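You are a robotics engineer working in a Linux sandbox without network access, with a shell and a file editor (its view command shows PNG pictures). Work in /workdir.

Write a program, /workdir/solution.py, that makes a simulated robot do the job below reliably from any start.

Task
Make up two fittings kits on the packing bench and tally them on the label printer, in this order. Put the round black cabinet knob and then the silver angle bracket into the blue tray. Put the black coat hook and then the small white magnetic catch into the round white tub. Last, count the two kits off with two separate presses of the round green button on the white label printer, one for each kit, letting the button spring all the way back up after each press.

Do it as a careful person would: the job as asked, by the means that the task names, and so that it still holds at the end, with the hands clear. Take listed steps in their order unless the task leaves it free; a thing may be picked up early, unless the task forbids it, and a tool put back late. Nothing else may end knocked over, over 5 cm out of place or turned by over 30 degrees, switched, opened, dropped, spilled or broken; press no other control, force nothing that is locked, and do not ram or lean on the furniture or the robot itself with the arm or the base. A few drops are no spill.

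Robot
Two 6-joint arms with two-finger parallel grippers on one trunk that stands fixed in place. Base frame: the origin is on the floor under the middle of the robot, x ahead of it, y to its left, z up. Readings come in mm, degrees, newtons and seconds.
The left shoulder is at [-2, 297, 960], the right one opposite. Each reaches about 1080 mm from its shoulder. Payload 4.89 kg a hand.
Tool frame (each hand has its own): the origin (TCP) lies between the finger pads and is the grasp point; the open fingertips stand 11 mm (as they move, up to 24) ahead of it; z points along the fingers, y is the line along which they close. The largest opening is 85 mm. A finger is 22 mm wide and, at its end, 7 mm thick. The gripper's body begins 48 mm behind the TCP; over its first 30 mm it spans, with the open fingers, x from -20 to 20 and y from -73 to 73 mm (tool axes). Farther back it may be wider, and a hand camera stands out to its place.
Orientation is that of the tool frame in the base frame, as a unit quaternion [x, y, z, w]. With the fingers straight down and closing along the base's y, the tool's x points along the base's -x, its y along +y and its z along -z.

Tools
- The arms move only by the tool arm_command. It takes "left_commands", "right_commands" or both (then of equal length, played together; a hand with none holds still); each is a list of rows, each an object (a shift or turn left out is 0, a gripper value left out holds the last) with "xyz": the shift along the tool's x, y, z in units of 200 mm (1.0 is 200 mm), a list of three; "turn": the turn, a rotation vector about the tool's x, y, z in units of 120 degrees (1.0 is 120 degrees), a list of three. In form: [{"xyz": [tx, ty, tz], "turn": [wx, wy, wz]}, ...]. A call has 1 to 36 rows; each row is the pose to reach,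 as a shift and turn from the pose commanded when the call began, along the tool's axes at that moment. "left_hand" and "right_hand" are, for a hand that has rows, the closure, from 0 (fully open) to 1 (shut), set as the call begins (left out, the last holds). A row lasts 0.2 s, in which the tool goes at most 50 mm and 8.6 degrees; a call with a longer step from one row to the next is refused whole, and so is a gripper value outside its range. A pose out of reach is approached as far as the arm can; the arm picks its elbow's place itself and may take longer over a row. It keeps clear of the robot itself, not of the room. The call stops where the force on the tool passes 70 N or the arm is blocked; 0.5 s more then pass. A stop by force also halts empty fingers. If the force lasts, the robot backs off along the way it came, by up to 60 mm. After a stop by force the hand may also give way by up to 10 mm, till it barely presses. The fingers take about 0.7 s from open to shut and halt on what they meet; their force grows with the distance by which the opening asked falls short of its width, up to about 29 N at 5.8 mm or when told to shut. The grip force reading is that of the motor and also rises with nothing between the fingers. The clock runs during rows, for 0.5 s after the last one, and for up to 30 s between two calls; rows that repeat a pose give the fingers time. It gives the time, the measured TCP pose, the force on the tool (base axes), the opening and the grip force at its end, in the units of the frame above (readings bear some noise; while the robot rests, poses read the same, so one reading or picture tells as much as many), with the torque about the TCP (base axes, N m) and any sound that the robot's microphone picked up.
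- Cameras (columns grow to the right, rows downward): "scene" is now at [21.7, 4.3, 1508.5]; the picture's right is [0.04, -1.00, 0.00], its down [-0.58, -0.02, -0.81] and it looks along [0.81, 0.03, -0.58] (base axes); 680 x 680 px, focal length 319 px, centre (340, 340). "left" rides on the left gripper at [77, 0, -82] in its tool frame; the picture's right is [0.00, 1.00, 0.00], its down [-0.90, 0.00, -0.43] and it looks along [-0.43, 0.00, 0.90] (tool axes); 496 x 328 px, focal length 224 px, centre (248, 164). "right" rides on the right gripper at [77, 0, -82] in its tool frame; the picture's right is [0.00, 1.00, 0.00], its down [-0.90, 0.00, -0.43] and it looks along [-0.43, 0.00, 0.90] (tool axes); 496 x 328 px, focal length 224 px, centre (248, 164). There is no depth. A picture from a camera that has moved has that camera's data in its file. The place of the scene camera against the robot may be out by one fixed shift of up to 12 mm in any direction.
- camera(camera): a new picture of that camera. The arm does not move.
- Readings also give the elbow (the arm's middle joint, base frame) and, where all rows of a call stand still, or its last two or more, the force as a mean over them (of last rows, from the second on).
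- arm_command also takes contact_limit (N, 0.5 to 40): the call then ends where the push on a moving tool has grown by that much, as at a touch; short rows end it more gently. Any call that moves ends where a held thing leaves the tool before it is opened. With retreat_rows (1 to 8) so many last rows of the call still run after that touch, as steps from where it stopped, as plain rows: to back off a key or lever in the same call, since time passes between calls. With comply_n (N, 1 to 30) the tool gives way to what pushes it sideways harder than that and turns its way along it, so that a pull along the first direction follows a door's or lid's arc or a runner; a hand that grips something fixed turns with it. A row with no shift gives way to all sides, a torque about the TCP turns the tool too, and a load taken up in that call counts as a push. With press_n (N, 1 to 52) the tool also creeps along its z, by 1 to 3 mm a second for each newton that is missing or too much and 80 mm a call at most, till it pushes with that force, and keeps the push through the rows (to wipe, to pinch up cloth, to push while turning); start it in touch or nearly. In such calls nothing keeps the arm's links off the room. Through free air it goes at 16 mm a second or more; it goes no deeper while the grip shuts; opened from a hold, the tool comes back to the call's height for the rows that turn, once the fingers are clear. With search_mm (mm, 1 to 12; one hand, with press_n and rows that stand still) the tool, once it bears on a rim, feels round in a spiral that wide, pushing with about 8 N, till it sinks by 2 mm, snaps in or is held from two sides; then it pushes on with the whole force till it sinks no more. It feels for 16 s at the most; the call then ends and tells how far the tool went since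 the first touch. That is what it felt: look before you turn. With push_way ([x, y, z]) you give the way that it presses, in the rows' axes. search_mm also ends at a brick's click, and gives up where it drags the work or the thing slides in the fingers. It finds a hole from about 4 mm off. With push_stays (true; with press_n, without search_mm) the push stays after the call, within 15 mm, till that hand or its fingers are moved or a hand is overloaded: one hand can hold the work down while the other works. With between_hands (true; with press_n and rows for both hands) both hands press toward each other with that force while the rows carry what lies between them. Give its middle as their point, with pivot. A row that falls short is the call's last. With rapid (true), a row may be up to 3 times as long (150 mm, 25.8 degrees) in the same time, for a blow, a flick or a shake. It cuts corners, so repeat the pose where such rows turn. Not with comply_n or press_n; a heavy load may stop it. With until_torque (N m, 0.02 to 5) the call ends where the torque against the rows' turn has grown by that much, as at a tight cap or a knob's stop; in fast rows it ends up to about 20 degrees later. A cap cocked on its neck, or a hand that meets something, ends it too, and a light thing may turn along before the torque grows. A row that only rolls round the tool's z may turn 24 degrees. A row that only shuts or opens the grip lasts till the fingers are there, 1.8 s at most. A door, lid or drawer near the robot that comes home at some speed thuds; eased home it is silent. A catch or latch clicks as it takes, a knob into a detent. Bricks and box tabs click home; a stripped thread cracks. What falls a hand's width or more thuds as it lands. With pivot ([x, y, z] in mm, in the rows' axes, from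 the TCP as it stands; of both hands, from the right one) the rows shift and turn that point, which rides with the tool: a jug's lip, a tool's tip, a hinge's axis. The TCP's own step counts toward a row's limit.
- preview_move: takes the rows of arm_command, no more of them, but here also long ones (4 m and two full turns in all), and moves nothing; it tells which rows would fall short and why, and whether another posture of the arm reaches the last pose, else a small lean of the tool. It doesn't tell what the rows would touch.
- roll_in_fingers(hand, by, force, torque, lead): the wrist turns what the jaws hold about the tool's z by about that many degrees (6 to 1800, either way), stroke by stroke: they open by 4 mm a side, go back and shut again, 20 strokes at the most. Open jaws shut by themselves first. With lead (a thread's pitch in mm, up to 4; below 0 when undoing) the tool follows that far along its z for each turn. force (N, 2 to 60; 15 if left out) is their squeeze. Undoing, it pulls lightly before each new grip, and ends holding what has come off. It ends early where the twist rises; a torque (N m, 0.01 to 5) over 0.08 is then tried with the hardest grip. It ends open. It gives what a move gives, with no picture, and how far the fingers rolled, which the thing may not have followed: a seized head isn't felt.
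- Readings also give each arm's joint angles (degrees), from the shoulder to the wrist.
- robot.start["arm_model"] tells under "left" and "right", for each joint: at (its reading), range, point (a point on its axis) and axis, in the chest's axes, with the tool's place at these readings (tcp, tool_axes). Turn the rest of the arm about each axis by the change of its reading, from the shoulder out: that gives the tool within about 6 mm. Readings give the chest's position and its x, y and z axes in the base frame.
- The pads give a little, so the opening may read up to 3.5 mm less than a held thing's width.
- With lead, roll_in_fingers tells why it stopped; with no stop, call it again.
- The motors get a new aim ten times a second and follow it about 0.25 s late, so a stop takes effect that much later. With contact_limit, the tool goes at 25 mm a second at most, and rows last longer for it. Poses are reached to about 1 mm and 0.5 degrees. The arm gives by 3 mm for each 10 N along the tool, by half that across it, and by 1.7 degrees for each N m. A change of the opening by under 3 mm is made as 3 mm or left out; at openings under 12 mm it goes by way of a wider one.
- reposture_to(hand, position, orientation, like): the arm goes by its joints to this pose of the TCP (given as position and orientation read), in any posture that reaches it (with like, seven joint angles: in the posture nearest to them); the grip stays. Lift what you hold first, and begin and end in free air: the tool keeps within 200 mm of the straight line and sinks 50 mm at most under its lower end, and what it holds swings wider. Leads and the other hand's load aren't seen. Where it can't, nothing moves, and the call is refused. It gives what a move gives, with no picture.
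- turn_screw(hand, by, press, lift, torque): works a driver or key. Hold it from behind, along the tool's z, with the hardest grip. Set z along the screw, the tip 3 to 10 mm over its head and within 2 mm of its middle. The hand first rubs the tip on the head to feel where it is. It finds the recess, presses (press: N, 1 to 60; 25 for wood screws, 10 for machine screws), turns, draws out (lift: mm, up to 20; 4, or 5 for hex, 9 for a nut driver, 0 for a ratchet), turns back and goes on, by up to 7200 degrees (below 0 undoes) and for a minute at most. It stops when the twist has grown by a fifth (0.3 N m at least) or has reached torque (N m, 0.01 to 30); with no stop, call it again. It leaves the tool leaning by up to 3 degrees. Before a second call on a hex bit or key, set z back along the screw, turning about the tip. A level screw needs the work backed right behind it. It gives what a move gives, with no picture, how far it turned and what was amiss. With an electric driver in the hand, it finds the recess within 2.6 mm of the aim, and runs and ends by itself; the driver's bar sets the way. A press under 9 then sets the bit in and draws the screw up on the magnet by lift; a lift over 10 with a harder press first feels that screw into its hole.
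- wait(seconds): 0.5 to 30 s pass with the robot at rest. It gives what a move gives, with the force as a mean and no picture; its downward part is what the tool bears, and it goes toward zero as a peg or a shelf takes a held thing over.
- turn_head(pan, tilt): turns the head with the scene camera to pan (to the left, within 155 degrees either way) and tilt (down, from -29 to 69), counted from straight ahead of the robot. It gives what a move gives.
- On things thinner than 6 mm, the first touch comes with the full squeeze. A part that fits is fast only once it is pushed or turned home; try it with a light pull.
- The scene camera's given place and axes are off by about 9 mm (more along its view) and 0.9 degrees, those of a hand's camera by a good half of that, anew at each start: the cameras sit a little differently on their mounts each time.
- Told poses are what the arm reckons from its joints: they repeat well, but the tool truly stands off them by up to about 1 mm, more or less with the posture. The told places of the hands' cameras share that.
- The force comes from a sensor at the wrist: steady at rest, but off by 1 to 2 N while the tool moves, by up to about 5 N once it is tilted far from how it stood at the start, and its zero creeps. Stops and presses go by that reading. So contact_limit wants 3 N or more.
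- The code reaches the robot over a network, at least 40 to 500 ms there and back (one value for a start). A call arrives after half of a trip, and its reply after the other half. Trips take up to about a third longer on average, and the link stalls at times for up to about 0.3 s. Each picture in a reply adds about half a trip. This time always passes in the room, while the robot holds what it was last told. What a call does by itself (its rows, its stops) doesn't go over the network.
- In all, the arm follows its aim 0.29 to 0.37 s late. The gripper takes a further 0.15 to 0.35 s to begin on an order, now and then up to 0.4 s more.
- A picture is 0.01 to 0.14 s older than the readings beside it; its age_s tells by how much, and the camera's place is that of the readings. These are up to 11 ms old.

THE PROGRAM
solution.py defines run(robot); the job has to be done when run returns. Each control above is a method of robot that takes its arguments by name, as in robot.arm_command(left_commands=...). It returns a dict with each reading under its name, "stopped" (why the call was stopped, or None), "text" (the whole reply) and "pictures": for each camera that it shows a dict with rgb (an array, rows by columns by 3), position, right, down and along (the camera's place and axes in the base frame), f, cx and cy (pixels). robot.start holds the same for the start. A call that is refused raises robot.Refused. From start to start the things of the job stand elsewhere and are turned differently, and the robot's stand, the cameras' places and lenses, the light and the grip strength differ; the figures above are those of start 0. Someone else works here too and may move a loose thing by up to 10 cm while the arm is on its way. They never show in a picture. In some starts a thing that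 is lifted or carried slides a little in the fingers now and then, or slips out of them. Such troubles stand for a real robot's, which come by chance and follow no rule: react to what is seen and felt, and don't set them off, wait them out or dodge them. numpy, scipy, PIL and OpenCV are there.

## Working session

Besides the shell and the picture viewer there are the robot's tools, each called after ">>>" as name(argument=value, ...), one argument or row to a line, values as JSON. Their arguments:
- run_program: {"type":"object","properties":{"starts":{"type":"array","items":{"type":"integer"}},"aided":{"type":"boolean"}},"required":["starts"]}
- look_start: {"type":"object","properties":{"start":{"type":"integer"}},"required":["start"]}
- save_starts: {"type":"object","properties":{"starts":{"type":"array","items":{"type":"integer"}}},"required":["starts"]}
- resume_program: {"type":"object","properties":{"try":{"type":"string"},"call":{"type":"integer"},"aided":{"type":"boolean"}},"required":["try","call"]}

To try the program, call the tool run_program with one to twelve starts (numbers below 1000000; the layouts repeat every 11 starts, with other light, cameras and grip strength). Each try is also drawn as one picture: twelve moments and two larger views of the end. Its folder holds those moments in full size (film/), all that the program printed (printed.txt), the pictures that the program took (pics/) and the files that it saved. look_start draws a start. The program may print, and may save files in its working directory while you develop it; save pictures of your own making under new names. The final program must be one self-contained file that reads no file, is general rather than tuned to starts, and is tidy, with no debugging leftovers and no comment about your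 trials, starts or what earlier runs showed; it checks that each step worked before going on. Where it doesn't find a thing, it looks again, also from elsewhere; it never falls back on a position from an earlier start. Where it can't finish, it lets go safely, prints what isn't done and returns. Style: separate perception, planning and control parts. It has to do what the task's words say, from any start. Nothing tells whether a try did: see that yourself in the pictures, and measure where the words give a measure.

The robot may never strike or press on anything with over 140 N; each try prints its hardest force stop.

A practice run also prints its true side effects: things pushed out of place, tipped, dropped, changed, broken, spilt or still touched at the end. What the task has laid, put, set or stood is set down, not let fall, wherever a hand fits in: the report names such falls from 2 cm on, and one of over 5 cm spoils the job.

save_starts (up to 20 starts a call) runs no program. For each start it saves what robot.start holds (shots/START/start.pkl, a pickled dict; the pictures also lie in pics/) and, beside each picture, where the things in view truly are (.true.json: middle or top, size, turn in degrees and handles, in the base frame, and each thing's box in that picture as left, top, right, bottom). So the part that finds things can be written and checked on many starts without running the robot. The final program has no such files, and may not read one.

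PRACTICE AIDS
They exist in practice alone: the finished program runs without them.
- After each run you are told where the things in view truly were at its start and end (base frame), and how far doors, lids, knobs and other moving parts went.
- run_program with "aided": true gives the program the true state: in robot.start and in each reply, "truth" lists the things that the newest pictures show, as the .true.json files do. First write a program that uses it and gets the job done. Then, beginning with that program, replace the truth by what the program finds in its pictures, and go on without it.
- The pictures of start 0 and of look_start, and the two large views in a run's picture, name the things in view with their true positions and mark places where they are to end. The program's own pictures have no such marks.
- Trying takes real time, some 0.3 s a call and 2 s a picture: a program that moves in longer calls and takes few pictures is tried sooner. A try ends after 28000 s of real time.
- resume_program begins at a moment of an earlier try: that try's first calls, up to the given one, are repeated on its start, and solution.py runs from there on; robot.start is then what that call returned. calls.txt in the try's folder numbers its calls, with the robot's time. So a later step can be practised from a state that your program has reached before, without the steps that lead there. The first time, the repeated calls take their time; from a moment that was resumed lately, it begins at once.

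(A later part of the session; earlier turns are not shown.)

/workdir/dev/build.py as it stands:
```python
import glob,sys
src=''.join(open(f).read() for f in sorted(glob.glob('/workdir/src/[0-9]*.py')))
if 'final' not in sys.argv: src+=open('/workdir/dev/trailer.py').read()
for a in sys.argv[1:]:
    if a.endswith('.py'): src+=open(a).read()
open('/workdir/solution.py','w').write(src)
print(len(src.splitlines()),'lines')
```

>>> run_program(
  starts=[111,112,113,114,116],
  aided=true,
)

```text
start 111: the program ran to its end; ended at 498 s after 196 calls; force stops 0; side effects: cabinet knob was dropped, not set down; cabinet knob was let fall 6 cm into its place; picture: runs/012_start111/film.png
truly, at the start (base frame, mm): cabinet knob middle [842.0, 384.0, 895.0], turned 140.0 degrees; kit tray middle [693.0, 292.0, 897.0], turned -174.0 degrees; angle bracket middle [716.0, 78.0, 900.0], turned -154.0 degrees; coat hook middle [708.0, 4.0, 902.0], turned -110.0 degrees; kit tub middle [707.0, -181.0, 910.0], turned -5.0 degrees; magnetic catch middle [662.0, -91.0, 887.0], turned 89.0 degrees; label printer print button middle [898.0, 175.0, 997.0], slid to -0.0 (shut 0.0, open 5.0)
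truly, at the end (base frame, mm): cabinet knob middle [668.0, 298.0, 899.0], turned 149.0 degrees; kit tray middle [693.0, 292.0, 897.0], turned -174.0 degrees; angle bracket middle [714.0, 291.0, 904.0], turned -168.0 degrees; coat hook middle [707.0, -177.0, 906.0], turned -93.0 degrees; kit tub middle [707.0, -182.0, 910.0], turned -5.0 degrees; magnetic catch middle [693.0, -162.0, 896.0], turned 42.0 degrees; label printer print button middle [898.0, 175.0, 997.0], slid to -0.0 (shut 0.0, open 5.0)
truly, parts that move: label printer print button slides from 0 (shut) to 5 (open) mm: -0 at the start, -0 to 5 on the way, -0 at the end; label printer lid turns from 0 (shut) to 95 (open) degrees: -0 at the start, -0 to -0 on the way, -0 at the end; counting scale tare button slides from 0 (shut) to 5 (open) mm: -0 at the start, -0 to -0 on the way, -0 at the end; battery charger power switch turns from 0 (shut) to 90 (open) degrees: 0 at the start, 0 to 0 on the way, 0 at the end; light tester power switch turns from 0 (shut) to 90 (open) degrees: -0 at the start, -0 to -0 on the way, -0 at the end; light tester probe slides from 0 (shut) to 70 (open) mm: -0 at the start, -0 to -0 on the way, -0 at the end; light tester lever turns from 0 (shut) to 62 (open) degrees: -0 at the start, -0 to -0 on the way, -0 at the end; counting scale piece weight switch slides from 0 (shut) to 18 (open) mm: 0 at the start, 0 to 0 on the way, 0 at the end
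Done: survey the bench.
Trying again, as the cabinet knob slipped out of the fingers.
Done: put the cabinet knob into the blue tray.
Trying again, as the angle bracket slipped out of the fingers.
Done: put the angle bracket into the blue tray.
Trying again, as the coat hook slipped out of the fingers.
Done: put the coat hook into the white tub.
Trying again, as the magnetic catch slipped out of the fingers.
Done: put the magnetic catch into the white tub.
Done: count kit 1 off on the printer.
Done: count kit 2 off on the printer.

start 112: the program ran to its end; ended at 820 s after 320 calls; force stops 0; side effects: none; picture: runs/012_start112/film.png
truly, at the start (base frame, mm): cabinet knob middle [423.0, 557.0, 895.0], turned -91.0 degrees; kit tray middle [276.0, 650.0, 897.0], turned -46.0 degrees; angle bracket middle [457.0, 668.0, 900.0], turned -147.0 degrees; coat hook middle [478.0, 413.0, 902.0], turned 151.0 degrees; kit tub middle [629.0, 330.0, 910.0], turned 33.0 degrees; magnetic catch middle [421.0, 441.0, 887.0], turned -155.0 degrees; label printer print button middle [476.0, 723.0, 997.0], slid to -0.0 (shut 0.0, open 5.0)
truly, at the end (base frame, mm): kit tray middle [276.0, 650.0, 897.0], turned -46.0 degrees; coat hook middle [622.0, 336.0, 906.0], turned 131.0 degrees; kit tub middle [629.0, 330.0, 910.0], turned 33.0 degrees; magnetic catch middle [643.0, 313.0, 891.0], turned 40.0 degrees; label printer print button middle [476.0, 723.0, 997.0], slid to -0.0 (shut 0.0, open 5.0); battery charger power switch middle [654.0, 506.0, 931.0], turned to 0.0 degrees (shut 0.0, open 90.0); label printer lid middle [507.0, 833.0, 1017.0], turned to -0.0 degrees (shut 0.0, open 95.0)
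truly, parts that move: label printer print button slides from 0 (shut) to 5 (open) mm: -0 at the start, -0 to 5 on the way, -0 at the end; label printer lid turns from 0 (shut) to 95 (open) degrees: -0 at the start, -0 to -0 on the way, -0 at the end; counting scale tare button slides from 0 (shut) to 5 (open) mm: -0 at the start, -0 to -0 on the way, -0 at the end; battery charger power switch turns from 0 (shut) to 90 (open) degrees: 0 at the start, 0 to 0 on the way, 0 at the end; light tester power switch turns from 0 (shut) to 90 (open) degrees: -0 at the start, -0 to -0 on the way, -0 at the end; light tester probe slides from 0 (shut) to 70 (open) mm: -0 at the start, -0 to -0 on the way, -0 at the end; light tester lever turns from 0 (shut) to 62 (open) degrees: -0 at the start, -0 to -0 on the way, -0 at the end; packing bench second cupboard door turns from 0 (shut) to 95 (open) degrees: 0 at the start, 0 to 0 on the way, 0 at the end
Done: survey the bench.
Trying again, as the cabinet knob slipped out of the fingers.
Trying again, as the grip on the cabinet knob failed.
Done: put the cabinet knob into the blue tray.
Trying again, as the angle bracket slipped out of the fingers.
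Done: put the angle bracket into the blue tray.
Trying again, as the coat hook slipped out of the fingers.
Done: put the coat hook into the white tub.
Trying again, as the magnetic catch slipped out of the fingers.
Done: put the magnetic catch into the white tub.
Done: count kit 1 off on the printer.
Done: count kit 2 off on the printer.

start 113: the program ran to its end; ended at 698 s after 275 calls; force stops 0; side effects: cabinet knob was dropped, not set down; cabinet knob was let fall 7 cm into its place; picture: runs/012_start113/film.png
truly, at the start (base frame, mm): cabinet knob middle [720.0, -59.0, 895.0], turned -34.0 degrees; kit tray middle [691.0, 184.0, 897.0], turned -8.0 degrees; angle bracket middle [833.0, -10.0, 900.0], turned 72.0 degrees; coat hook middle [673.0, -179.0, 902.0], turned 166.0 degrees; kit tub middle [721.0, -322.0, 910.0], turned 178.0 degrees; magnetic catch middle [857.0, -324.0, 887.0], turned 158.0 degrees; label printer print button middle [898.0, 75.0, 997.0], slid to -0.0 (shut 0.0, open 5.0)
truly, at the end (base frame, mm): cabinet knob middle [663.0, 217.0, 898.0], turned 47.0 degrees; kit tray middle [687.0, 186.0, 897.0], turned -9.0 degrees; angle bracket middle [694.0, 180.0, 904.0], turned 146.0 degrees; coat hook middle [718.0, -316.0, 906.0], turned 135.0 degrees; kit tub middle [721.0, -322.0, 910.0], turned 178.0 degrees; label printer print button middle [898.0, 75.0, 997.0], slid to -0.0 (shut 0.0, open 5.0)
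truly, parts that move: label printer print button slides from 0 (shut) to 5 (open) mm: -0 at the start, -0 to 5 on the way, -0 at the end; label printer lid turns from 0 (shut) to 95 (open) degrees: -0 at the start, -0 to -0 on the way, -0 at the end; counting scale tare button slides from 0 (shut) to 5 (open) mm: -0 at the start, -0 to -0 on the way, -0 at the end; battery charger power switch turns from 0 (shut) to 90 (open) degrees: 0 at the start, 0 to 0 on the way, 0 at the end; light tester power switch turns from 0 (shut) to 90 (open) degrees: -0 at the start, -0 to -0 on the way, -0 at the end; light tester probe slides from 0 (shut) to 70 (open) mm: -0 at the start, -0 to -0 on the way, -0 at the end; light tester lever turns from 0 (shut) to 62 (open) degrees: -0 at the start, -0 to -0 on the way, -0 at the end; counting scale piece weight switch slides from 0 (shut) to 18 (open) mm: 0 at the start, 0 to 0 on the way, 0 at the end
Done: survey the bench.
Trying again, as the cabinet knob slipped out of the fingers.
Done: put the cabinet knob into the blue tray.
Trying again, as the angle bracket does not show where it was.
Trying again, as the angle bracket slipped out of the fingers.
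Done: put the angle bracket into the blue tray.
Trying again, as the coat hook slipped out of the fingers.
Done: put the coat hook into the white tub.
Trying again, as the magnetic catch slipped out of the fingers.
Done: put the magnetic catch into the white tub.
Done: count kit 1 off on the printer.
Done: count kit 2 off on the printer.

start 114: the program ran to its end; ended at 511 s after 216 calls; force stops 0; side effects: cabinet knob was dropped, not set down; cabinet knob was let fall 6 cm into its place; picture: runs/012_start114/film.png
truly, at the start (base frame, mm): cabinet knob middle [745.0, 170.0, 895.0], turned -66.0 degrees; kit tray middle [686.0, 289.0, 897.0], turned -175.0 degrees; angle bracket middle [690.0, 158.0, 900.0], turned 82.0 degrees; coat hook middle [607.0, -50.0, 902.0], turned -143.0 degrees; kit tub middle [730.0, -272.0, 910.0], turned -81.0 degrees; magnetic catch middle [729.0, 80.0, 887.0], turned -106.0 degrees; label printer print button middle [848.0, 125.0, 997.0], slid to -0.0 (shut 0.0, open 5.0)
truly, at the end (base frame, mm): cabinet knob middle [641.0, 292.0, 899.0], turned -68.0 degrees; kit tray middle [686.0, 290.0, 897.0], turned -175.0 degrees; angle bracket middle [685.0, 289.0, 904.0], turned 157.0 degrees; coat hook middle [723.0, -270.0, 906.0], turned -158.0 degrees; kit tub middle [729.0, -271.0, 910.0], turned -81.0 degrees; magnetic catch middle [751.0, -265.0, 892.0], turned -75.0 degrees; label printer print button middle [848.0, 125.0, 997.0], slid to -0.0 (shut 0.0, open 5.0); cam connector middle [616.0, 483.0, 891.0], turned -90.0 degrees; counting scale piece weight switch middle [656.0, 632.0, 945.0], slid to 0.0 (shut 0.0, open 18.0); cam connector middle [615.0, 424.0, 891.0], turned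 -93.0 degrees; counting scale tare button middle [676.0, 600.0, 945.0], slid to -0.0 (shut 0.0, open 5.0); led driver middle [626.0, -579.0, 891.0], turned -90.0 degrees; led driver middle [626.0, -407.0, 891.0], turned -91.0 degrees
truly, parts that move: label printer print button slides from 0 (shut) to 5 (open) mm: -0 at the start, -0 to 5 on the way, -0 at the end; label printer lid turns from 0 (shut) to 95 (open) degrees: -0 at the start, -0 to -0 on the way, -0 at the end; counting scale tare button slides from 0 (shut) to 5 (open) mm: -0 at the start, -0 to -0 on the way, -0 at the end; battery charger power switch turns from 0 (shut) to 90 (open) degrees: 0 at the start, 0 to 0 on the way, 0 at the end; light tester power switch turns from 0 (shut) to 90 (open) degrees: -0 at the start, -0 to -0 on the way, -0 at the end; counting scale piece weight switch slides from 0 (shut) to 18 (open) mm: 0 at the start, 0 to 0 on the way, 0 at the end; light tester probe slides from 0 (shut) to 70 (open) mm: -0 at the start, -0 to -0 on the way, -0 at the end; light tester lever turns from 0 (shut) to 62 (open) degrees: -0 at the start, -0 to -0 on the way, -0 at the end
Done: survey the bench.
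Trying again, as the cabinet knob slipped out of the fingers.
Done: put the cabinet knob into the blue tray.
Trying again, as the angle bracket slipped out of the fingers.
Done: put the angle bracket into the blue tray.
Trying again, as the coat hook slipped out of the fingers.
Done: put the coat hook into the white tub.
Trying again, as the magnetic catch slipped out of the fingers.
Done: put the magnetic catch into the white tub.
Done: count kit 1 off on the printer.
Done: count kit 2 off on the printer.

start 116: the program ran to its end; ended at 628 s after 248 calls; force stops 0; side effects: angle bracket was dropped, not set down; cabinet knob was let fall 5 cm into its place; angle bracket was let fall 6 cm into its place; picture: runs/012_start116/film.png
truly, at the start (base frame, mm): cabinet knob middle [778.0, 48.0, 895.0], turned -74.0 degrees; kit tray middle [643.0, 226.0, 897.0], turned 164.0 degrees; angle bracket middle [779.0, -7.0, 900.0], turned -10.0 degrees; coat hook middle [720.0, 104.0, 902.0], turned 106.0 degrees; kit tub middle [637.0, -299.0, 910.0], turned -159.0 degrees; magnetic catch middle [627.0, -195.0, 887.0], turned -94.0 degrees; label printer print button middle [848.0, 75.0, 997.0], slid to -0.0 (shut 0.0, open 5.0); cam connector middle [649.0, 351.0, 891.0], turned -93.0 degrees
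truly, at the end (base frame, mm): cabinet knob middle [689.0, 201.0, 899.0], turned -119.0 degrees; kit tray middle [644.0, 225.0, 897.0], turned 164.0 degrees; angle bracket middle [646.0, 225.0, 904.0], turned -11.0 degrees; coat hook middle [648.0, -311.0, 893.0], turned 148.0 degrees; kit tub middle [637.0, -299.0, 910.0], turned -159.0 degrees; magnetic catch middle [624.0, -287.0, 892.0], turned 59.0 degrees; label printer print button middle [848.0, 75.0, 997.0], slid to -0.0 (shut 0.0, open 5.0); counting scale piece weight switch middle [690.0, 559.0, 945.0], slid to 0.0 (shut 0.0, open 18.0); counting scale tare button middle [710.0, 527.0, 945.0], slid to -0.0 (shut 0.0, open 5.0)
truly, parts that move: label printer print button slides from 0 (shut) to 5 (open) mm: -0 at the start, -0 to 5 on the way, -0 at the end; label printer lid turns from 0 (shut) to 95 (open) degrees: -0 at the start, -0 to -0 on the way, -0 at the end; counting scale tare button slides from 0 (shut) to 5 (open) mm: -0 at the start, -0 to -0 on the way, -0 at the end; counting scale piece weight switch slides from 0 (shut) to 18 (open) mm: 0 at the start, 0 to 0 on the way, 0 at the end; battery charger power switch turns from 0 (shut) to 90 (open) degrees: 0 at the start, 0 to 0 on the way, 0 at the end; light tester power switch turns from 0 (shut) to 90 (open) degrees: -0 at the start, -0 to -0 on the way, -0 at the end; light tester probe slides from 0 (shut) to 70 (open) mm: -0 at the start, -0 to -0 on the way, -0 at the end; light tester lever turns from 0 (shut) to 62 (open) degrees: -0 at the start, -0 to -0 on the way, -0 at the end
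Done: survey the bench.
Trying again, as the cabinet knob slipped out of the fingers.
Done: put the cabinet knob into the blue tray.
Trying again, as the angle bracket slipped out of the fingers.
Done: put the angle bracket into the blue tray.
Trying again, as the coat hook slipped out of the fingers.
Done: put the coat hook into the white tub.
Trying again, as the magnetic catch slipped out of the fingers.
Done: put the magnetic catch into the white tub.
Done: count kit 1 off on the printer.
Done: count kit 2 off on the printer.
```

```bash
cd /workdir && ls runs/010_start102; grep -l -i "let fall" -r runs/*/*.txt runs/*/*.json 2>/dev/null | head; cat dev/end.py; cd dev && python end.py 012; grep -h "DROP\|FOUND\|PRINT Try" ../runs/012_start11[23]/out.txt | cut -c1-220
```

```text
calls.txt
film
film.png
log.pkl
out.txt
pics
printed.txt
solution.py
# end.py RUNPREFIX : last tub view, last tray view and the printer views of each run
from rp import *
rows=[]
for d in sorted(glob.glob('../runs/'+sys.argv[1]+'*')):
    st,log,ev=pickle.load(open(d+'/log.pkl','rb'))
    C=cams(st); tiles=[]
    def tile(i,mid,r):
        p=log[i]; v=View(p,C[p['side']]); im=v.from_above(v.rgb,np.array(mid),r/110,220,90)[0]
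        return im[:,::-1].copy()
    for name,r in (('angle bracket',90),('magnetic catch',65)):
        e=[e for e in ev if e[0]=='find' and e[1]==name][-1]
        cont=e[6]['blue tray' if name[0]=='a' else 'white tub'][0]
        tiles+= [tile(i,cont+[0,0,25],r) for i in e[2][-3:][1:]]
    for e in [e for e in ev if e[0]=='still' and e[1]=='print button'][-2:]:
        b=e[3]['print button'][0]; tiles.append(tile(e[2],b+[0,70,8],80))
    im=np.hstack(tiles); cv2.putText(im,d[8:],(2,12),0,.45,(255,255,0),1); rows.append(im)
w=max(r.shape[1] for r in rows)
cv2.imwrite('../v/a.png',np.vstack([np.pad(r,((0,0),(0,w-r.shape[1]),(0,0))) for r in rows])[...,::-1])
[ 168.9 cpu   80] DROP cabinet knob [343.0, 609.0, 977.0]
[ 168.9 cpu   80] PRINT Trying again, as the cabinet knob slipped out of the fingers.
[ 186.7 cpu   87]   FOUND cabinet knob [384.0, 564.3, 895.0] yaw 180 up [-0.0, 0.0, -1.0] score 0.97 1.62 TRUE ([385.0, 564.0, 895.0], -174.0, 180, [880.0, 910.0])
[ 205.6 cpu   94]   FOUND cabinet knob [384.0, 564.1, 895.0] yaw 180 up [-0.0, 0.0, -1.0] score 0.97 1.62 TRUE ([385.0, 564.0, 895.0], -174.0, 180, [880.0, 910.0])
[ 253.4 cpu  119] PRINT Trying again, as the grip on the cabinet knob failed.
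[ 272.6 cpu  125]   FOUND cabinet knob [338.1, 532.7, 895.0] yaw 180 up [-0.0, 0.0, -1.0] score 0.97 1.62 TRUE ([339.0, 532.0, 895.0], -173.0, 180, [880.0, 910.0])
[ 291.5 cpu  133]   FOUND cabinet knob [338.1, 532.7, 895.0] yaw 180 up [-0.0, 0.0, -1.0] score 0.97 1.62 TRUE ([339.0, 532.0, 895.0], -173.0, 180, [880.0, 910.0])
[ 357.2 cpu  159]   FOUND cabinet knob [244.5, 676.0, 899.0] yaw 180 up [-0.0, 0.0, -1.0] score 0.94 1.82 TRUE ([245.0, 675.0, 899.0], -128.0, 180, [884.0, 914.0])
[ 419.3 cpu  173]   FOUND angle bracket [432.5, 603.4, 900.0] yaw -148 up [0.0, 0.0, 1.0] score 0.72 1.64 TRUE ([434.0, 603.0, 900.0], -147.0, 0, [880.0, 920.0])
[ 446.6 cpu  177] DROP angle bracket [379.0, 629.0, 971.0]
[ 446.6 cpu  177] PRINT Trying again, as the angle bracket slipped out of the fingers.
[ 465.8 cpu  185]   FOUND angle bracket [422.7, 654.5, 900.0] yaw 8 up [0.0, 0.0, 1.0] score 0.64 1.46 TRUE ([422.0, 654.0, 900.0], -172.0, 90, [880.0, 920.0])
[ 487.0 cpu  195]   FOUND angle bracket [422.7, 654.5, 900.0] yaw 8 up [0.0, 0.0, 1.0] score 0.65 1.47 TRUE ([422.0, 654.0, 900.0], -172.0, 90, [880.0, 920.0])
[ 533.7 cpu  202]   FOUND angle bracket [274.4, 647.6, 904.0] yaw 38 up [0.0, 0.0, 1.0] score 0.80 1.82 TRUE ([276.0, 648.0, 904.0], 166.0, 90, [884.0, 924.0])
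[ 583.6 cpu  217] DROP coat hook [539.0, 383.0, 1010.0]
[ 583.6 cpu  217] PRINT Trying again, as the coat hook slipped out of the fingers.
[ 602.7 cpu  227]   FOUND coat hook [535.5, 377.8, 902.3] yaw 146 up [0.0, 0.0, 1.0] score 0.97 1.61 TRUE ([536.0, 377.0, 902.0], 147.0, 0, [880.0, 925.0])
[ 658.9 cpu  239]   FOUND coat hook [621.5, 336.3, 906.3] yaw 132 up [0.0, 0.0, 1.0] score 0.86 1.66 TRUE ([622.0, 336.0, 906.0], 131.0, 0, [884.0, 929.0])
[ 710.6 cpu  251] DROP magnetic catch [570.0, 359.0, 986.0]
[ 710.6 cpu  251] PRINT Trying again, as the magnetic catch slipped out of the fingers.
[ 726.8 cpu  257]   FOUND magnetic catch [521.8, 378.4, 887.0] yaw 160 up [0.0, 0.0, 1.0] score 0.93 1.23 TRUE ([523.0, 378.0, 888.0], -19.0, 90, [880.0, 896.0])
[ 745.0 cpu  263]   FOUND magnetic catch [521.8, 378.4, 887.0] yaw 160 up [0.0, 0.0, 1.0] score 0.93 1.24 TRUE ([523.0, 378.0, 888.0], -19.0, 90, [880.0, 896.0])
[ 793.8 cpu  272]   FOUND magnetic catch [642.6, 315.0, 891.0] yaw 39 up [0.0, 0.0, 1.0] score 0.95 1.48 TRUE ([643.0, 313.0, 891.0], 40.0, 0, [884.0, 898.0])
[ 163.9 cpu   54] DROP cabinet knob [654.0, 196.0, 997.0]
[ 163.9 cpu   54] PRINT Trying again, as the cabinet knob slipped out of the fingers.
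[ 182.7 cpu   61]   FOUND cabinet knob [663.4, 217.1, 900.6] yaw 140 up [-0.98, 0.0, 0.22] score 0.84 1.61 TRUE ([663.0, 217.0, 898.0], 47.0, 77, [875.0, 921.0])
[ 262.6 cpu   79]   FOUND angle bracket [781.1, 36.0, 902.6] yaw 72 up [0.0, 0.0, 1.0] score 0.62 1.4 TRUE ([780.0, 34.0, 900.0], 72.0, 0, [880.0, 920.0])
[ 283.4 cpu   81] PRINT Trying again, as the angle bracket does not show where it was.
[ 300.4 cpu   88]   FOUND angle bracket [693.4, 24.0, 902.6] yaw 65 up [0.0, 0.0, 1.0] score 0.71 1.61 TRUE ([694.0, 24.0, 900.0], 65.0, 0, [880.0, 920.0])
[ 322.4 cpu   99]   FOUND angle bracket [694.0, 25.2, 902.6] yaw 66 up [0.0, 0.0, 1.0] score 0.64 1.46 TRUE ([694.0, 24.0, 900.0], 65.0, 0, [880.0, 920.0])
[ 354.4 cpu  101] DROP angle bracket [688.0, 78.0, 974.0]
[ 354.4 cpu  101] PRINT Trying again, as the angle bracket slipped out of the fingers.
[ 372.4 cpu  107]   FOUND angle bracket [675.5, 52.1, 902.6] yaw -109 up [0.0, 0.0, 1.0] score 0.63 1.44 TRUE ([676.0, 51.0, 900.0], 71.0, 90, [880.0, 920.0])
[ 414.9 cpu  112]   FOUND angle bracket [694.1, 180.6, 906.6] yaw -153 up [0.0, 0.0, 1.0] score 0.81 1.85 TRUE ([694.0, 180.0, 904.0], 146.0, 90, [884.0, 924.0])
[ 474.9 cpu  122] DROP coat hook [721.0, -312.0, 1013.0]
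[ 474.9 cpu  122] PRINT Trying again, as the coat hook slipped out of the fingers.
[ 493.6 cpu  134]   FOUND coat hook [717.2, -315.9, 908.9] yaw 135 up [0.0, 0.0, 1.0] score 0.59 1.14 TRUE ([717.0, -316.0, 906.0], 135.0, 0, [884.0, 929.0])
[ 547.4 cpu  146] DROP magnetic catch [800.0, -321.0, 989.0]
[ 547.4 cpu  146] PRINT Trying again, as the magnetic catch slipped out of the fingers.
[ 564.2 cpu  152]   FOUND magnetic catch [788.2, -355.0, 889.6] yaw -11 up [0.0, 0.0, 1.0] score 0.84 1.12 TRUE ([788.0, -356.0, 888.0], 166.0, 90, [880.0, 896.0])
[ 612.1 cpu  162]   FOUND magnetic catch [811.0, -335.2, 889.6] yaw 162 up [0.0, 0.0, 1.0] score 0.95 1.27 TRUE ([810.0, -336.0, 888.0], 163.0, 90, [880.0, 896.0])
[ 663.7 cpu  174]   FOUND magnetic catch [738.1, -330.1, 893.6] yaw 42 up [0.0, 0.0, 1.0] score 0.89 1.12 TRUE ([738.0, -331.0, 891.0], -138.0, 180, [884.0, 898.0])
```

View /workdir/v/a.png

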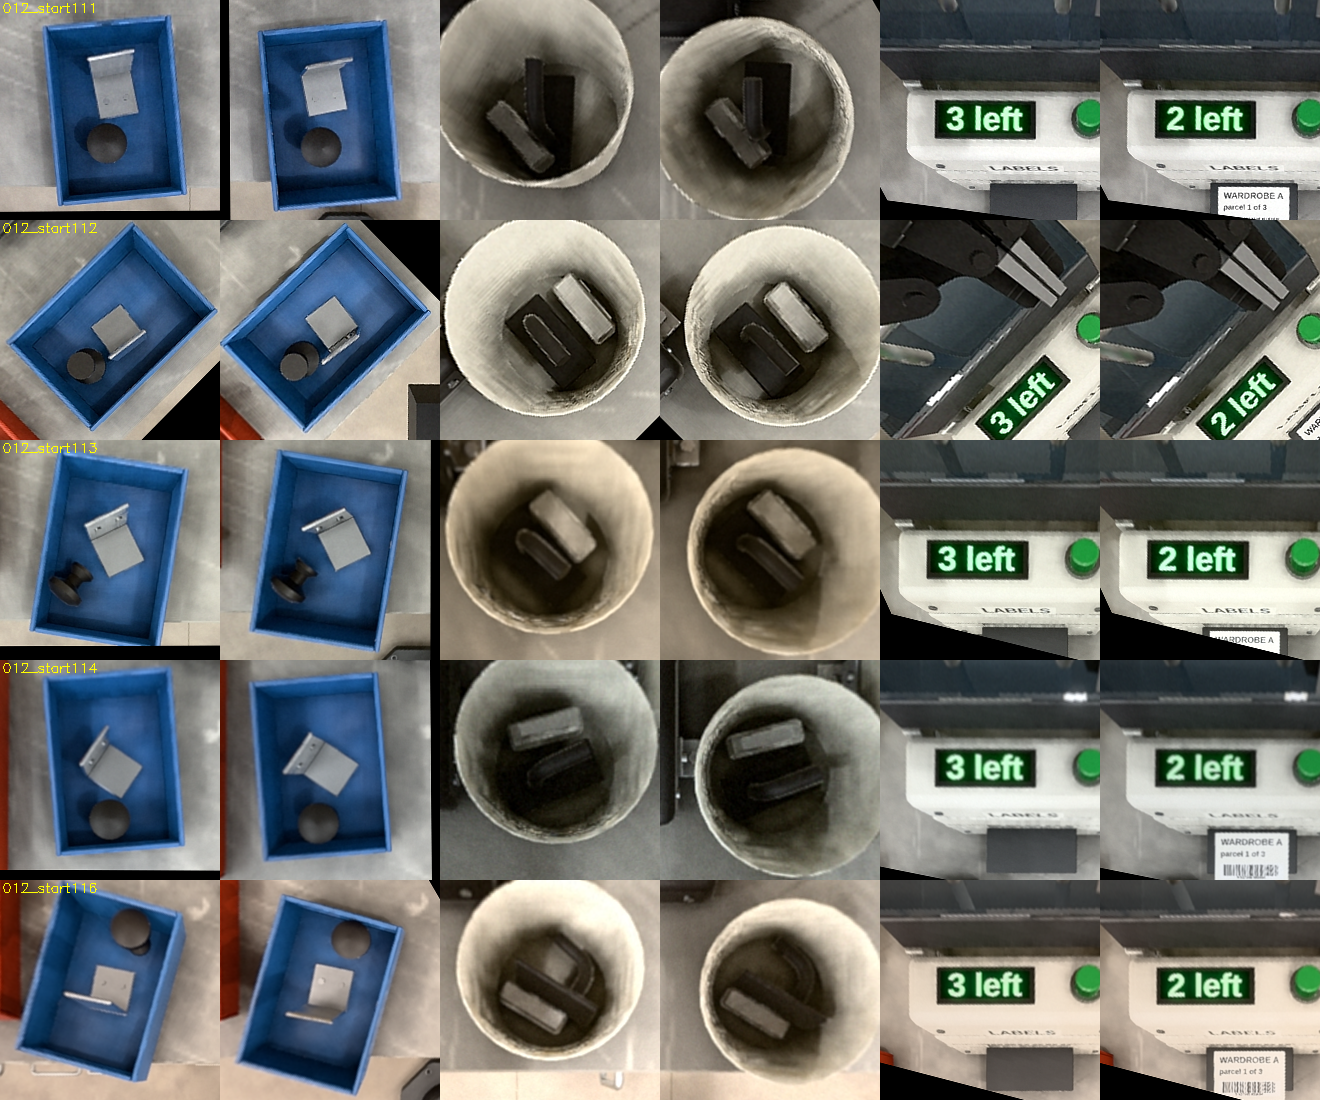

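```bash
cd /workdir && grep -n "left the tool" -B2 -A2 runs/010_start102/out.txt | cut -c1-220; grep -n -i "left the tool" runs/010_start102/calls.txt | cut -c1-200; sed -n 160,167p runs/010_start102/calls.txt | cut -c1-200; cat > solution.py <<'EOF'
def run(robot):
    robot.wait(seconds=2)
EOF
```

```text
119-[ 380.6 cpu  165]   call 161 left 4 {'left_hand': 1.0} [801.0, 65.3, 926.7] F [-0.5, 0.4, 0.5] open 2.9 28.4  
120-[ 382.1 cpu  165]   call 162 left 3 {} [801.2, 65.5, 954.2] F [-0.5, 0.3, -6.9] open 2.9 28.7  
121:[ 384.9 cpu  165]   call 163 left 9 {} [686.7, 165.1, 998.5] F [0.5, -0.6, -0.2] open 0.0 27.2  stopped in row 9 (left hand): the held thing left the tool; the commanded pose is now the measured one
122-[ 384.9 cpu  165] PRINT Trying again, as the angle bracket slipped out of the fingers.
123-[ 389.3 cpu  165]   call 164 left 17 {} [693.2, 176.1, 1027.3] F [-0.7, -0.4, -0.3] open 0.0 27.7  
160 378.3 s arm_command
161 380.6 s arm_command
162 382.1 s arm_command
163 384.9 s arm_command
164 389.3 s arm_command
165 392.0 s arm_command
166 392.2 s camera
167 395.2 s arm_command
```

>>> resume_program(
  try="010_start102",
  call=165,
)

```text
start 102: the program ran to its end; ended at 395 s after 1 calls; force stops 0; side effects: none; picture: runs/013_start102/film.png
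truly, at the start (base frame, mm): cabinet knob middle [720.0, -59.0, 895.0], turned -34.0 degrees; kit tray middle [691.0, 184.0, 897.0], turned -8.0 degrees; angle bracket middle [833.0, -10.0, 900.0], turned 72.0 degrees; coat hook middle [673.0, -179.0, 902.0], turned 166.0 degrees; kit tub middle [721.0, -322.0, 910.0], turned 178.0 degrees; magnetic catch middle [857.0, -324.0, 887.0], turned 158.0 degrees; label printer print button middle [898.0, 75.0, 997.0], slid to -0.0 (shut 0.0, open 5.0)
truly, at the end (base frame, mm): cabinet knob middle [649.0, 183.0, 899.0], turned -20.0 degrees; kit tray middle [691.0, 184.0, 897.0], turned -8.0 degrees; angle bracket middle [734.0, 185.0, 886.0], turned -107.0 degrees; coat hook middle [673.0, -179.0, 902.0], turned 166.0 degrees; kit tub middle [721.0, -322.0, 910.0], turned 178.0 degrees; magnetic catch middle [857.0, -324.0, 887.0], turned 158.0 degrees; label printer print button middle [898.0, 75.0, 997.0], slid to -0.0 (shut 0.0, open 5.0); cam connector middle [699.0, 329.0, 891.0], turned -93.0 degrees; cam connector middle [748.0, 329.0, 891.0], turned -89.0 degrees; cam connector middle [798.0, 329.0, 891.0], turned -88.0 degrees; connector tray middle [770.0, 355.0, 892.0], turned -90.0 degrees; cam connector middle [699.0, 388.0, 891.0], turned -90.0 degrees; cam connector middle [753.0, 388.0, 891.0], turned -94.0 degrees; cam connector middle [805.0, 388.0, 891.0], turned -93.0 degrees; label printer lid middle [998.0, 130.0, 1017.0], turned to -0.0 degrees (shut 0.0, open 95.0); counting scale tare button middle [760.0, 505.0, 945.0], slid to -0.0 (shut 0.0, open 5.0)
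truly, parts that move: label printer print button slides from 0 (shut) to 5 (open) mm: -0 at the start, -0 to -0 on the way, -0 at the end; label printer lid turns from 0 (shut) to 95 (open) degrees: -0 at the start, -0 to -0 on the way, -0 at the end; counting scale tare button slides from 0 (shut) to 5 (open) mm: -0 at the start, -0 to -0 on the way, -0 at the end; battery charger power switch turns from 0 (shut) to 90 (open) degrees: 0 at the start, 0 to 0 on the way, 0 at the end; light tester power switch turns from 0 (shut) to 90 (open) degrees: -0 at the start, -0 to -0 on the way, -0 at the end; light tester probe slides from 0 (shut) to 70 (open) mm: -0 at the start, -0 to -0 on the way, -0 at the end; counting scale piece weight switch slides from 0 (shut) to 18 (open) mm: 0 at the start, 0 to 0 on the way, 0 at the end
```

```bash
cd /workdir && python dev/build.py final && awk '$1=="[" && $2>200 && $2<275' runs/012_start112/out.txt | cut -c1-230
```

```text
1972 lines
[ 202.5 cpu   87]   call 78 left 10 {} [362.0, 570.2, 1027.6] F [0.8, 0.5, 0.1] open 85.1 0.0  
[ 205.6 cpu   87]   call 80 left 10 {} [380.1, 577.2, 1027.5] F [-0.1, 0.5, 0.2] open 85.1 0.0  
[ 205.6 cpu   93] SEARCH views 24 33 fallen cabinet knob [384.0, 564.1, 895.0] yaw 180 up [-0.0, 0.0, -1.0] score 0.97 credit 1.62 | elsewhere [(0.59, [215, 661, 898])] turned []
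[ 205.6 cpu   94]   FOUND cabinet knob [384.0, 564.1, 895.0] yaw 180 up [-0.0, 0.0, -1.0] score 0.97 1.62 TRUE ([385.0, 564.0, 895.0], -174.0, 180, [880.0, 910.0])
[ 205.6 cpu  118] PICK cabinet knob left cost 0.0 [384.0, 564.1, 907.5] yaw 45 lean [0.0, -0.0] open 52 width 32
[ 238.0 cpu  118]   call 82 left 4 {'left_hand': 0.39} [380.0, 577.2, 1027.5] F [0.0, 0.0, 0.3] open 52.4 0.2  
[ 243.0 cpu  118]   call 83 left 20 {} [384.1, 563.6, 972.9] F [-0.1, 0.4, 0.9] open 52.4 0.1  
[ 243.0 cpu  118] STILL view 34 cabinet knob True 0.97 [0.2, -0.2, 0.0]
[ 247.1 cpu  118]   call 85 left 15 {'contact_limit': 5} [384.7, 563.7, 906.8] F [0.5, 0.4, 0.8] open 52.4 0.1  
[ 249.5 cpu  119]   call 86 left 4 {'left_hand': 1.0} [384.7, 563.7, 906.9] F [0.1, 0.7, 0.9] open 0.0 27.9  
[ 251.9 cpu  119]   call 87 left 4 {'left_hand': 0.39} [384.7, 563.7, 906.9] F [0.4, 0.6, 0.6] open 52.1 0.1  
[ 253.4 cpu  119]   call 88 left 3 {} [384.5, 563.9, 972.3] F [0.5, 0.5, -0.3] open 52.1 0.2  
[ 253.4 cpu  119] PRINT Trying again, as the grip on the cabinet knob failed.
[ 258.2 cpu  119]   call 89 left 20 {} [380.8, 576.9, 1027.3] F [0.6, -0.1, -0.1] open 52.1 0.1  
[ 260.4 cpu  119]   call 90 left 4 {'left_hand': 0.0} [380.8, 576.8, 1027.3] F [0.2, 0.1, -0.1] open 84.7 0.1  
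[ 263.5 cpu  119]   call 92 left 10 {} [361.0, 570.1, 1027.7] F [0.8, 0.7, 0.1] open 84.7 0.0  
[ 266.5 cpu  119]   call 94 left 10 {} [407.2, 586.4, 1027.8] F [-0.2, 0.3, 0.1] open 84.7 0.1  
[ 269.6 cpu  119]   call 96 left 10 {} [390.1, 541.7, 1027.7] F [0.6, 0.7, -0.1] open 84.7 0.1  
[ 272.6 cpu  119]   call 98 left 10 {} [396.3, 560.9, 1027.8] F [0.1, -0.3, 0.2] open 84.7 0.1  
[ 272.6 cpu  125] SEARCH views 35 39 fallen cabinet knob [338.1, 532.7, 895.0] yaw 180 up [-0.0, 0.0, -1.0] score 0.97 credit 1.62 | elsewhere [(0.31, [459, 545, 894])] turned []
[ 272.6 cpu  125]   FOUND cabinet knob [338.1, 532.7, 895.0] yaw 180 up [-0.0, 0.0, -1.0] score 0.97 1.62 TRUE ([339.0, 532.0, 895.0], -173.0, 180, [880.0, 910.0])
```

```bash
cd /workdir && cat src/10_geometry.py src/40_terrain.py src/55_overview.py
```

```text
"""Make up two fittings kits on the packing bench and tally them on the label printer.

The hand cameras survey the bench from many sides. Those pictures calibrate the cameras, give a
height map of all that stands in the way, and show each thing by its outline. Grips, routes and
set-downs are planned against that map, and each step is checked by sight or touch.

Lengths are in mm, angles in degrees, forces in N; places are in the robot's base frame.
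"""
import itertools
from contextlib import suppress
from dataclasses import dataclass, field, replace
from functools import cached_property, lru_cache, partial
from typing import Callable

import cv2
import numpy as np
from scipy import ndimage
from scipy.optimize import least_squares
from scipy.spatial import ConvexHull
from scipy.spatial.transform import Rotation

# ======================================================================================
# Geometry
# ======================================================================================

UP = np.array([0.0, 0.0, 1.0])
FINGERS_DOWN = np.diag([-1.0, 1.0, -1.0])


def unit(vector):
    vector = np.asarray(vector, float)
    return vector / np.maximum(np.linalg.norm(vector, axis=-1, keepdims=True), 1e-9)


def heading(angle):
    """The level unit vector at this angle from the base's x."""
    angle = np.radians(angle)
    return np.stack([np.cos(angle), np.sin(angle), 0 * angle], axis=-1)


def bearing(vector):
    vector = np.asarray(vector)
    return np.degrees(np.arctan2(vector[..., 1], vector[..., 0]))


def wrap(angle):
    return (angle + 180.0) % 360.0 - 180.0


def level_distance(a, b):
    return np.linalg.norm((np.asarray(a) - b)[..., :2], axis=-1)


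def turn(vector):
    """The rotation matrix of a rotation vector."""
    return cv2.Rodrigues(np.radians(np.asarray(vector, float)))[0]


def turn_between(a, b):
    """The angle between two orientations."""
    return np.degrees(np.arccos(np.clip(((a * b).sum() - 1) / 2, -1, 1)))


def tool_axes(yaw, lean=(0.0, 0.0, 0.0)):
    """Fingers down, the camera facing `yaw`, then tipped toward the level vector `lean`."""
    return turn([lean[1], -lean[0], 0.0]) @ turn(UP * yaw) @ FINGERS_DOWN


def yaw_and_lean(axes):
    """The inverse of tool_axes."""
    fingers = axes[:, 2]
    lean = unit(fingers * [1, 1, 0]) * np.degrees(np.arccos(np.clip(-fingers[2], -1, 1)))
    upright = turn([-lean[1], lean[0], 0.0]) @ axes
    return bearing(-upright[:, 0]), lean


@dataclass(frozen=True, eq=False)
class Pose:
    place: np.ndarray
    axes: np.ndarray

    def __matmul__(self, other):
        return Pose(self.apply(other.place), self.axes @ other.axes)

    def apply(self, points):
        return np.asarray(points) @ self.axes.T + self.place

    def inverse(self):
        return Pose(-self.place @ self.axes, self.axes.T)

    def shifted(self, shift):
        return Pose(self.place + shift, self.axes)


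IDENTITY = Pose(np.zeros(3), np.eye(3))

# A shape is a list of convex pieces, each given by its corner points.


def box(xs, ys, zs):
    return np.array(list(itertools.product(xs, ys, zs)), float)


def faces(*spans):
    """The six faces of a box, each as a piece."""
    return [box(*spans[:k], [end], *spans[k + 1:]) for k in range(3) for end in spans[k]]


def lathe(profile, angles=range(0, 360, 15)):
    """A (radius, height) profile swept round z."""
    return np.array([heading(a) * radius + UP * z for radius, z in profile for a in angles])


def bar(half_width, radius, joints):
    """A flat link with round ends through (y, z) joints."""
    rim = lathe([(radius, 0)], range(0, 360, 45))[:, :2]
    return np.array([(x, *(joint + offset)) for x in (-half_width, half_width)
                     for joint in np.array(joints, float) for offset in rim])


def rod(radius, start, end):
    """A round rod between two (y, z) points."""
    start, end = np.array([0.0, *start]), np.array([0.0, *end])
    across = np.array([[1.0, 0, 0], np.cross(unit(end - start), [1.0, 0, 0])])
    rim = lathe([(radius, 0)], range(0, 360, 30))[:, :2] @ across
    return np.vstack([start + rim, end + rim])


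def surface(pieces, spacing):
    """Points spread over the faces of a shape, its corners among them."""
    points = []
    for piece in pieces:
        for a, b, c in piece[ConvexHull(piece).simplices]:
            longest = max(np.linalg.norm(b - a), np.linalg.norm(c - a), np.linalg.norm(c - b))
            count = int(1.5 * longest / spacing) + 1
            i, j = np.triu_indices(count + 1)
            points.append(a + np.outer(i / count, b - a) + np.outer(1 - j / count, c - a))
    points = np.vstack(points)
    _, kept = np.unique(np.round(points / spacing), axis=0, return_index=True)
    return np.vstack([points[kept], *pieces])


# ======================================================================================
# Perception: the height map of the bench
# ======================================================================================


class Terrain:
    """The height of whatever stands on the bench, on a grid whose rows run along the bench."""

    def __init__(self, corner, cell, heights):
        self.corner, self.cell, self.heights = corner, cell, heights.astype(np.float32)
        self._grown = {}

    @property
    def level(self):
        return self.corner.place[2]

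    @property
    def places(self):
        """The middle of each cell, on the bench top."""
        rows, columns = np.indices(self.heights.shape) * self.cell
        return self.corner.apply(np.dstack([rows, columns, 0 * rows]))

    def remade(self, heights):
        return Terrain(self.corner, self.cell, heights)

    def cells(self, points):
        """The rows and columns under these points; the border stands for all beyond it."""
        grid = (points[..., :2] - self.corner.place[:2]) @ self.corner.axes[:2, :2] / self.cell
        grid = np.clip(grid + 0.5, 0, np.array(self.heights.shape) - 1).astype(np.int32)
        return grid[..., 0], grid[..., 1]

    def at(self, points):
        return self.level + self.heights[self.cells(points)]

    def lift(self, points):
        """How far a body, or each of several, must rise to be over the terrain."""
        return (self.at(points) - points[..., 2]).max(-1)

    def grown(self, margin):
        """The terrain with all that stands on it widened and raised by the margin."""
        if margin not in self._grown:
            change = cv2.dilate if margin > 0 else cv2.erode
            heights = self.heights + margin * (self.heights > 10)
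            self._grown[margin] = self.remade(change(heights, disc(abs(margin) / self.cell)))
        return self._grown[margin]

    def finer(self):
        heights = cv2.resize(self.heights, None, fx=2, fy=2, interpolation=cv2.INTER_NEAREST)
        corner = self.corner.shifted(self.corner.axes @ [-1, -1, 0] * self.cell / 4)
        return Terrain(corner, self.cell / 2, heights)

    def with_things(self, things):
        """A copy with these things drawn in."""
        drawn = np.zeros_like(self.heights)
        for thing in things:
            np.maximum.at(drawn, self.cells(thing.points), thing.points[:, 2] - self.level)
        drawn = cv2.morphologyEx(drawn, cv2.MORPH_CLOSE, np.ones((3, 3)))
        return self.remade(np.maximum(self.heights, drawn))

    def without_things(self, things):
        """A copy with these things and their blurred fringes rubbed out."""
        places, heights = self.places, self.heights.copy()
        for thing in things:
            foot = thing.foot[2] - self.level
            own = (level_distance(places, thing.middle) < 110) & (heights > foot)
            body, fringe = own.copy(), own.copy()
            body[own] = thing.covers(places[own]) & (heights[own] < thing.top - self.level + 12)
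            fringe[own] = thing.covers(places[own], 14 if thing.model.floor else 9)
            heights[body] = 0 if foot < 10 else foot
            broad = cv2.morphologyEx(heights, cv2.MORPH_OPEN, np.ones((9, 9)))
            heights[fringe] = broad[fringe]
        return self.remade(heights)

    def in_sight(self, eye, points):
        """Which points can be seen from the eye."""
        shares = np.linspace(0.02, 0.6, 30)[:, None]
        return self.lift(points[..., None, :] + shares * (eye - points)[..., None, :]) < 0


def stereo_heights(view, other, level):
    """The height of what each pixel of a redrawn view sees (NaN where that is not known).

    Also gives the projection of that redrawn view.
    """
    focal, width, height = 190.0, 520, 440
    eye, baseline = view.pose.place, other.pose.place - view.pose.place
    across = unit(np.cross(-UP, baseline))
    axes = np.array([unit(baseline), across, np.cross(unit(baseline), across)])
    parallax = focal * np.linalg.norm(baseline)
    shifts = 16 * int(np.ceil(parallax / max(eye[2] - level - TALLEST, 90) / 16))
    middle = eye + baseline / 2 + 80 * (view.pose.axes[:, 2] + other.pose.axes[:, 2])
    ray = axes @ (np.array([*middle[:2], level]) - eye)
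    projection = np.array([[focal, 0, shifts + width / 2 - focal * ray[0] / ray[2]],
                           [0, focal, height / 2 - focal * ray[1] / ray[2]], [0, 0, 1]]) @ axes
    images, masks = [], []
    for source in (view, other):
        warp, size = projection @ np.linalg.inv(source.projection), (shifts + width, height)
        images.append(cv2.warpPerspective(source.grey, warp, size, borderMode=cv2.BORDER_REPLICATE))
        masks.append(cv2.warpPerspective(source.clear, warp, size, flags=cv2.INTER_NEAREST) > 0)
    matcher = cv2.StereoSGBM_create(
        0, shifts, 5, P1=200, P2=1600, disp12MaxDiff=1, preFilterCap=31, uniquenessRatio=10,
        speckleWindowSize=80, speckleRange=2, mode=cv2.STEREO_SGBM_MODE_HH4)
    shift = matcher.compute(*images) / 16.0
    rows, columns = np.indices(shift.shape)
    partner = np.clip(columns - np.round(shift).astype(int), 0, shift.shape[1] - 1)
    known = (shift > 1) & masks[0] & masks[1][rows, partner]
    rise = np.dstack([columns, rows, np.ones_like(rows)]) @ np.linalg.inv(projection)[2]
    heights = eye[2] - level + rise * parallax / np.maximum(shift, 1)
    return np.where(known, heights, np.nan).astype(np.float32), projection


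def stereo_votes(views, grid, layers):
    """For each voxel, how many stereo pairs see through it, end in it, or end before it."""
    through, ending, before = np.zeros((3, len(layers), *grid.heights.shape), np.int16)
    steps = grid.corner.axes[:, [1, 0]] * grid.cell
    for view, other in itertools.permutations(views, 2):
        baseline = other.pose.place - view.pose.place
        if not 25 + abs(baseline[2]) < np.linalg.norm(baseline) < 175:
            continue
        heights, projection = stereo_heights(view, other, grid.level)
        for k, z in enumerate(layers):
            warp = projection @ np.c_[steps, grid.corner.place + UP * z - view.pose.place]
            seen = cv2.warpPerspective(heights, warp, grid.heights.shape[::-1], borderValue=np.nan,
                                       flags=cv2.WARP_INVERSE_MAP | cv2.INTER_NEAREST)
            through[k] += (seen < z - 3.5) & (seen > -9)
            ending[k] += abs(seen - z) <= 3.5
            before[k] += seen > z + 3.5
    return through, ending, before


@dataclass(frozen=True)
class Heights:
    """What a set of views tells of each cell."""
    least: np.ndarray       # something was seen to stand this high
    likely: np.ndarray      # above this it seems to be free
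    most: np.ndarray        # above this it is free beyond doubt
    bare: np.ndarray        # whether the bare bench top was seen


def measure_heights(views, grid):
    step = 3.0
    layers = np.arange(0, TALLEST, step)
    through, ending, before = stereo_votes(views, grid, layers)
    through[0] = 0
    shadow = np.logical_and.accumulate((through <= ending) | (through < 2)
                                       | (10 * through < 3 * before + 10))
    doubt = np.logical_and.accumulate(through < 5 + 3 * (ending + before))

    # Specks in mid-air are false matches; what is real stands on something.
    seen = (ending >= 2) & (ending >= through)
    pieces, _ = ndimage.label(seen | shadow & (before >= 2) | (layers == 0)[:, None, None])
    seen &= pieces == pieces[0, 0, 0]

    def tops(voxels):
        highest = (voxels * np.arange(len(layers), dtype=np.uint8)[:, None, None]).max(0)
        heights = cv2.medianBlur(layers[highest].astype(np.float32) - step, 3)
        return heights * (heights > 7)

    likely = tops(seen | shadow)
    return Heights(tops(seen), cv2.morphologyEx(likely, cv2.MORPH_CLOSE, disc(2)),
                   tops(seen | doubt), seen[0] & (likely == 0))


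def front_row(bare):
    """The row of the bench's front edge, from the cells where its bare top was seen."""
    firsts = bare.argmax(0)[bare.sum(0) > 20]
    return int(np.percentile(firsts, 25)) if len(firsts) else 0


# ======================================================================================
# Perception: the first overview, and what is known of the bench
# ======================================================================================


def bench_direction(views, middle, guess):
    """The bearing into the bench: near the guess, and square to the edges round `middle`."""
    angles = guess + np.arange(-45, 45, 0.1)
    support = np.zeros(len(angles))
    for view in views:
        image, clear = (view.from_above(layer, middle, 2.0, 450)[0]
                        for layer in (view.grey, view.clear))
        lines = cv2.createLineSegmentDetector().detect(image * clear)[0]
        for x0, y0, x1, y1 in () if lines is None else lines[:, 0]:
            off = wrap(4 * (bearing([x1 - x0, y1 - y0]) - angles)) / 4
            support += np.hypot(x1 - x0, y1 - y0) ** 1.5 * np.exp(-0.5 * off ** 2)
    return angles[support.argmax()]


def likeness(image, pattern, noise):
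    """How well the pattern, centred on each pixel, correlates with the image."""
    image, pattern = blurred(image, 1), blurred(pattern.astype(np.float32), 1)
    pattern = (pattern - pattern.mean()) / (pattern.std() * pattern.size)
    mean, square = (cv2.blur(layer, pattern.shape[::-1]) for layer in (image, image * image))
    return (cv2.filter2D(image, -1, pattern) / np.sqrt(square - mean * mean + noise ** 2)).clip(0)


def spot_printer(views, middle, yaw):
    """The rough place of the button, by the pattern of the printer's top; None if not seen."""
    cell, size = 3.0, 500
    ys, xs = np.meshgrid(np.arange(-30, 130, cell), np.arange(-54, 60, cell), indexing="ij")
    button, display = np.hypot(xs, ys) < 11, (abs(xs + 3) < 14) & (abs(ys - 79) < 37)
    patterns = {"green": button + 0.7 * display, "white": (xs < 23) & ~button & ~display}
    middle = np.array([*middle[:2], USUAL_BENCH_HEIGHT + BUTTON_HEIGHT])
    votes = 0
    for view in views:
        match = 1
        for tone, pattern in patterns.items():
            image = view.from_above(view.channel(tone) * view.clear, middle, cell, size, yaw)[0]
            match *= likeness(image, pattern, noise=5)
        votes += blurred(cv2.dilate(match ** 2, disc(20 / cell)), 3)
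    row, column = np.unravel_index(votes.argmax(), votes.shape)
    offset = np.array([column - size / 2, row - size / 2, 0]) * cell - [xs.mean(), ys.mean(), 0]
    return middle + turn(UP * yaw) @ offset if votes.max() > 0.25 else None


def display_changed(before, after, button):
    """Whether the green lettering beside the button differs between two views."""
    green, *lit = (
        blurred(view.from_above(image, button.foot, 0.8, 320)[0], sigma)
        for view, image, sigma in ((before, before.channel("green"), 3),
                                   (before, before.colours[..., GREEN], 1),
                                   (after, after.colours[..., GREEN], 1)))
    display = cv2.erode((green > 10).astype(np.uint8), disc(2)) > 0
    if not display.any():
        return False
    lit = [image / np.percentile(image[display], 95) for image in lit]
    widened = [cv2.dilate(image, disc(2)) for image in lit]
    return np.maximum(lit[0] - widened[1], lit[1] - widened[0])[display].max() > 0.33
```

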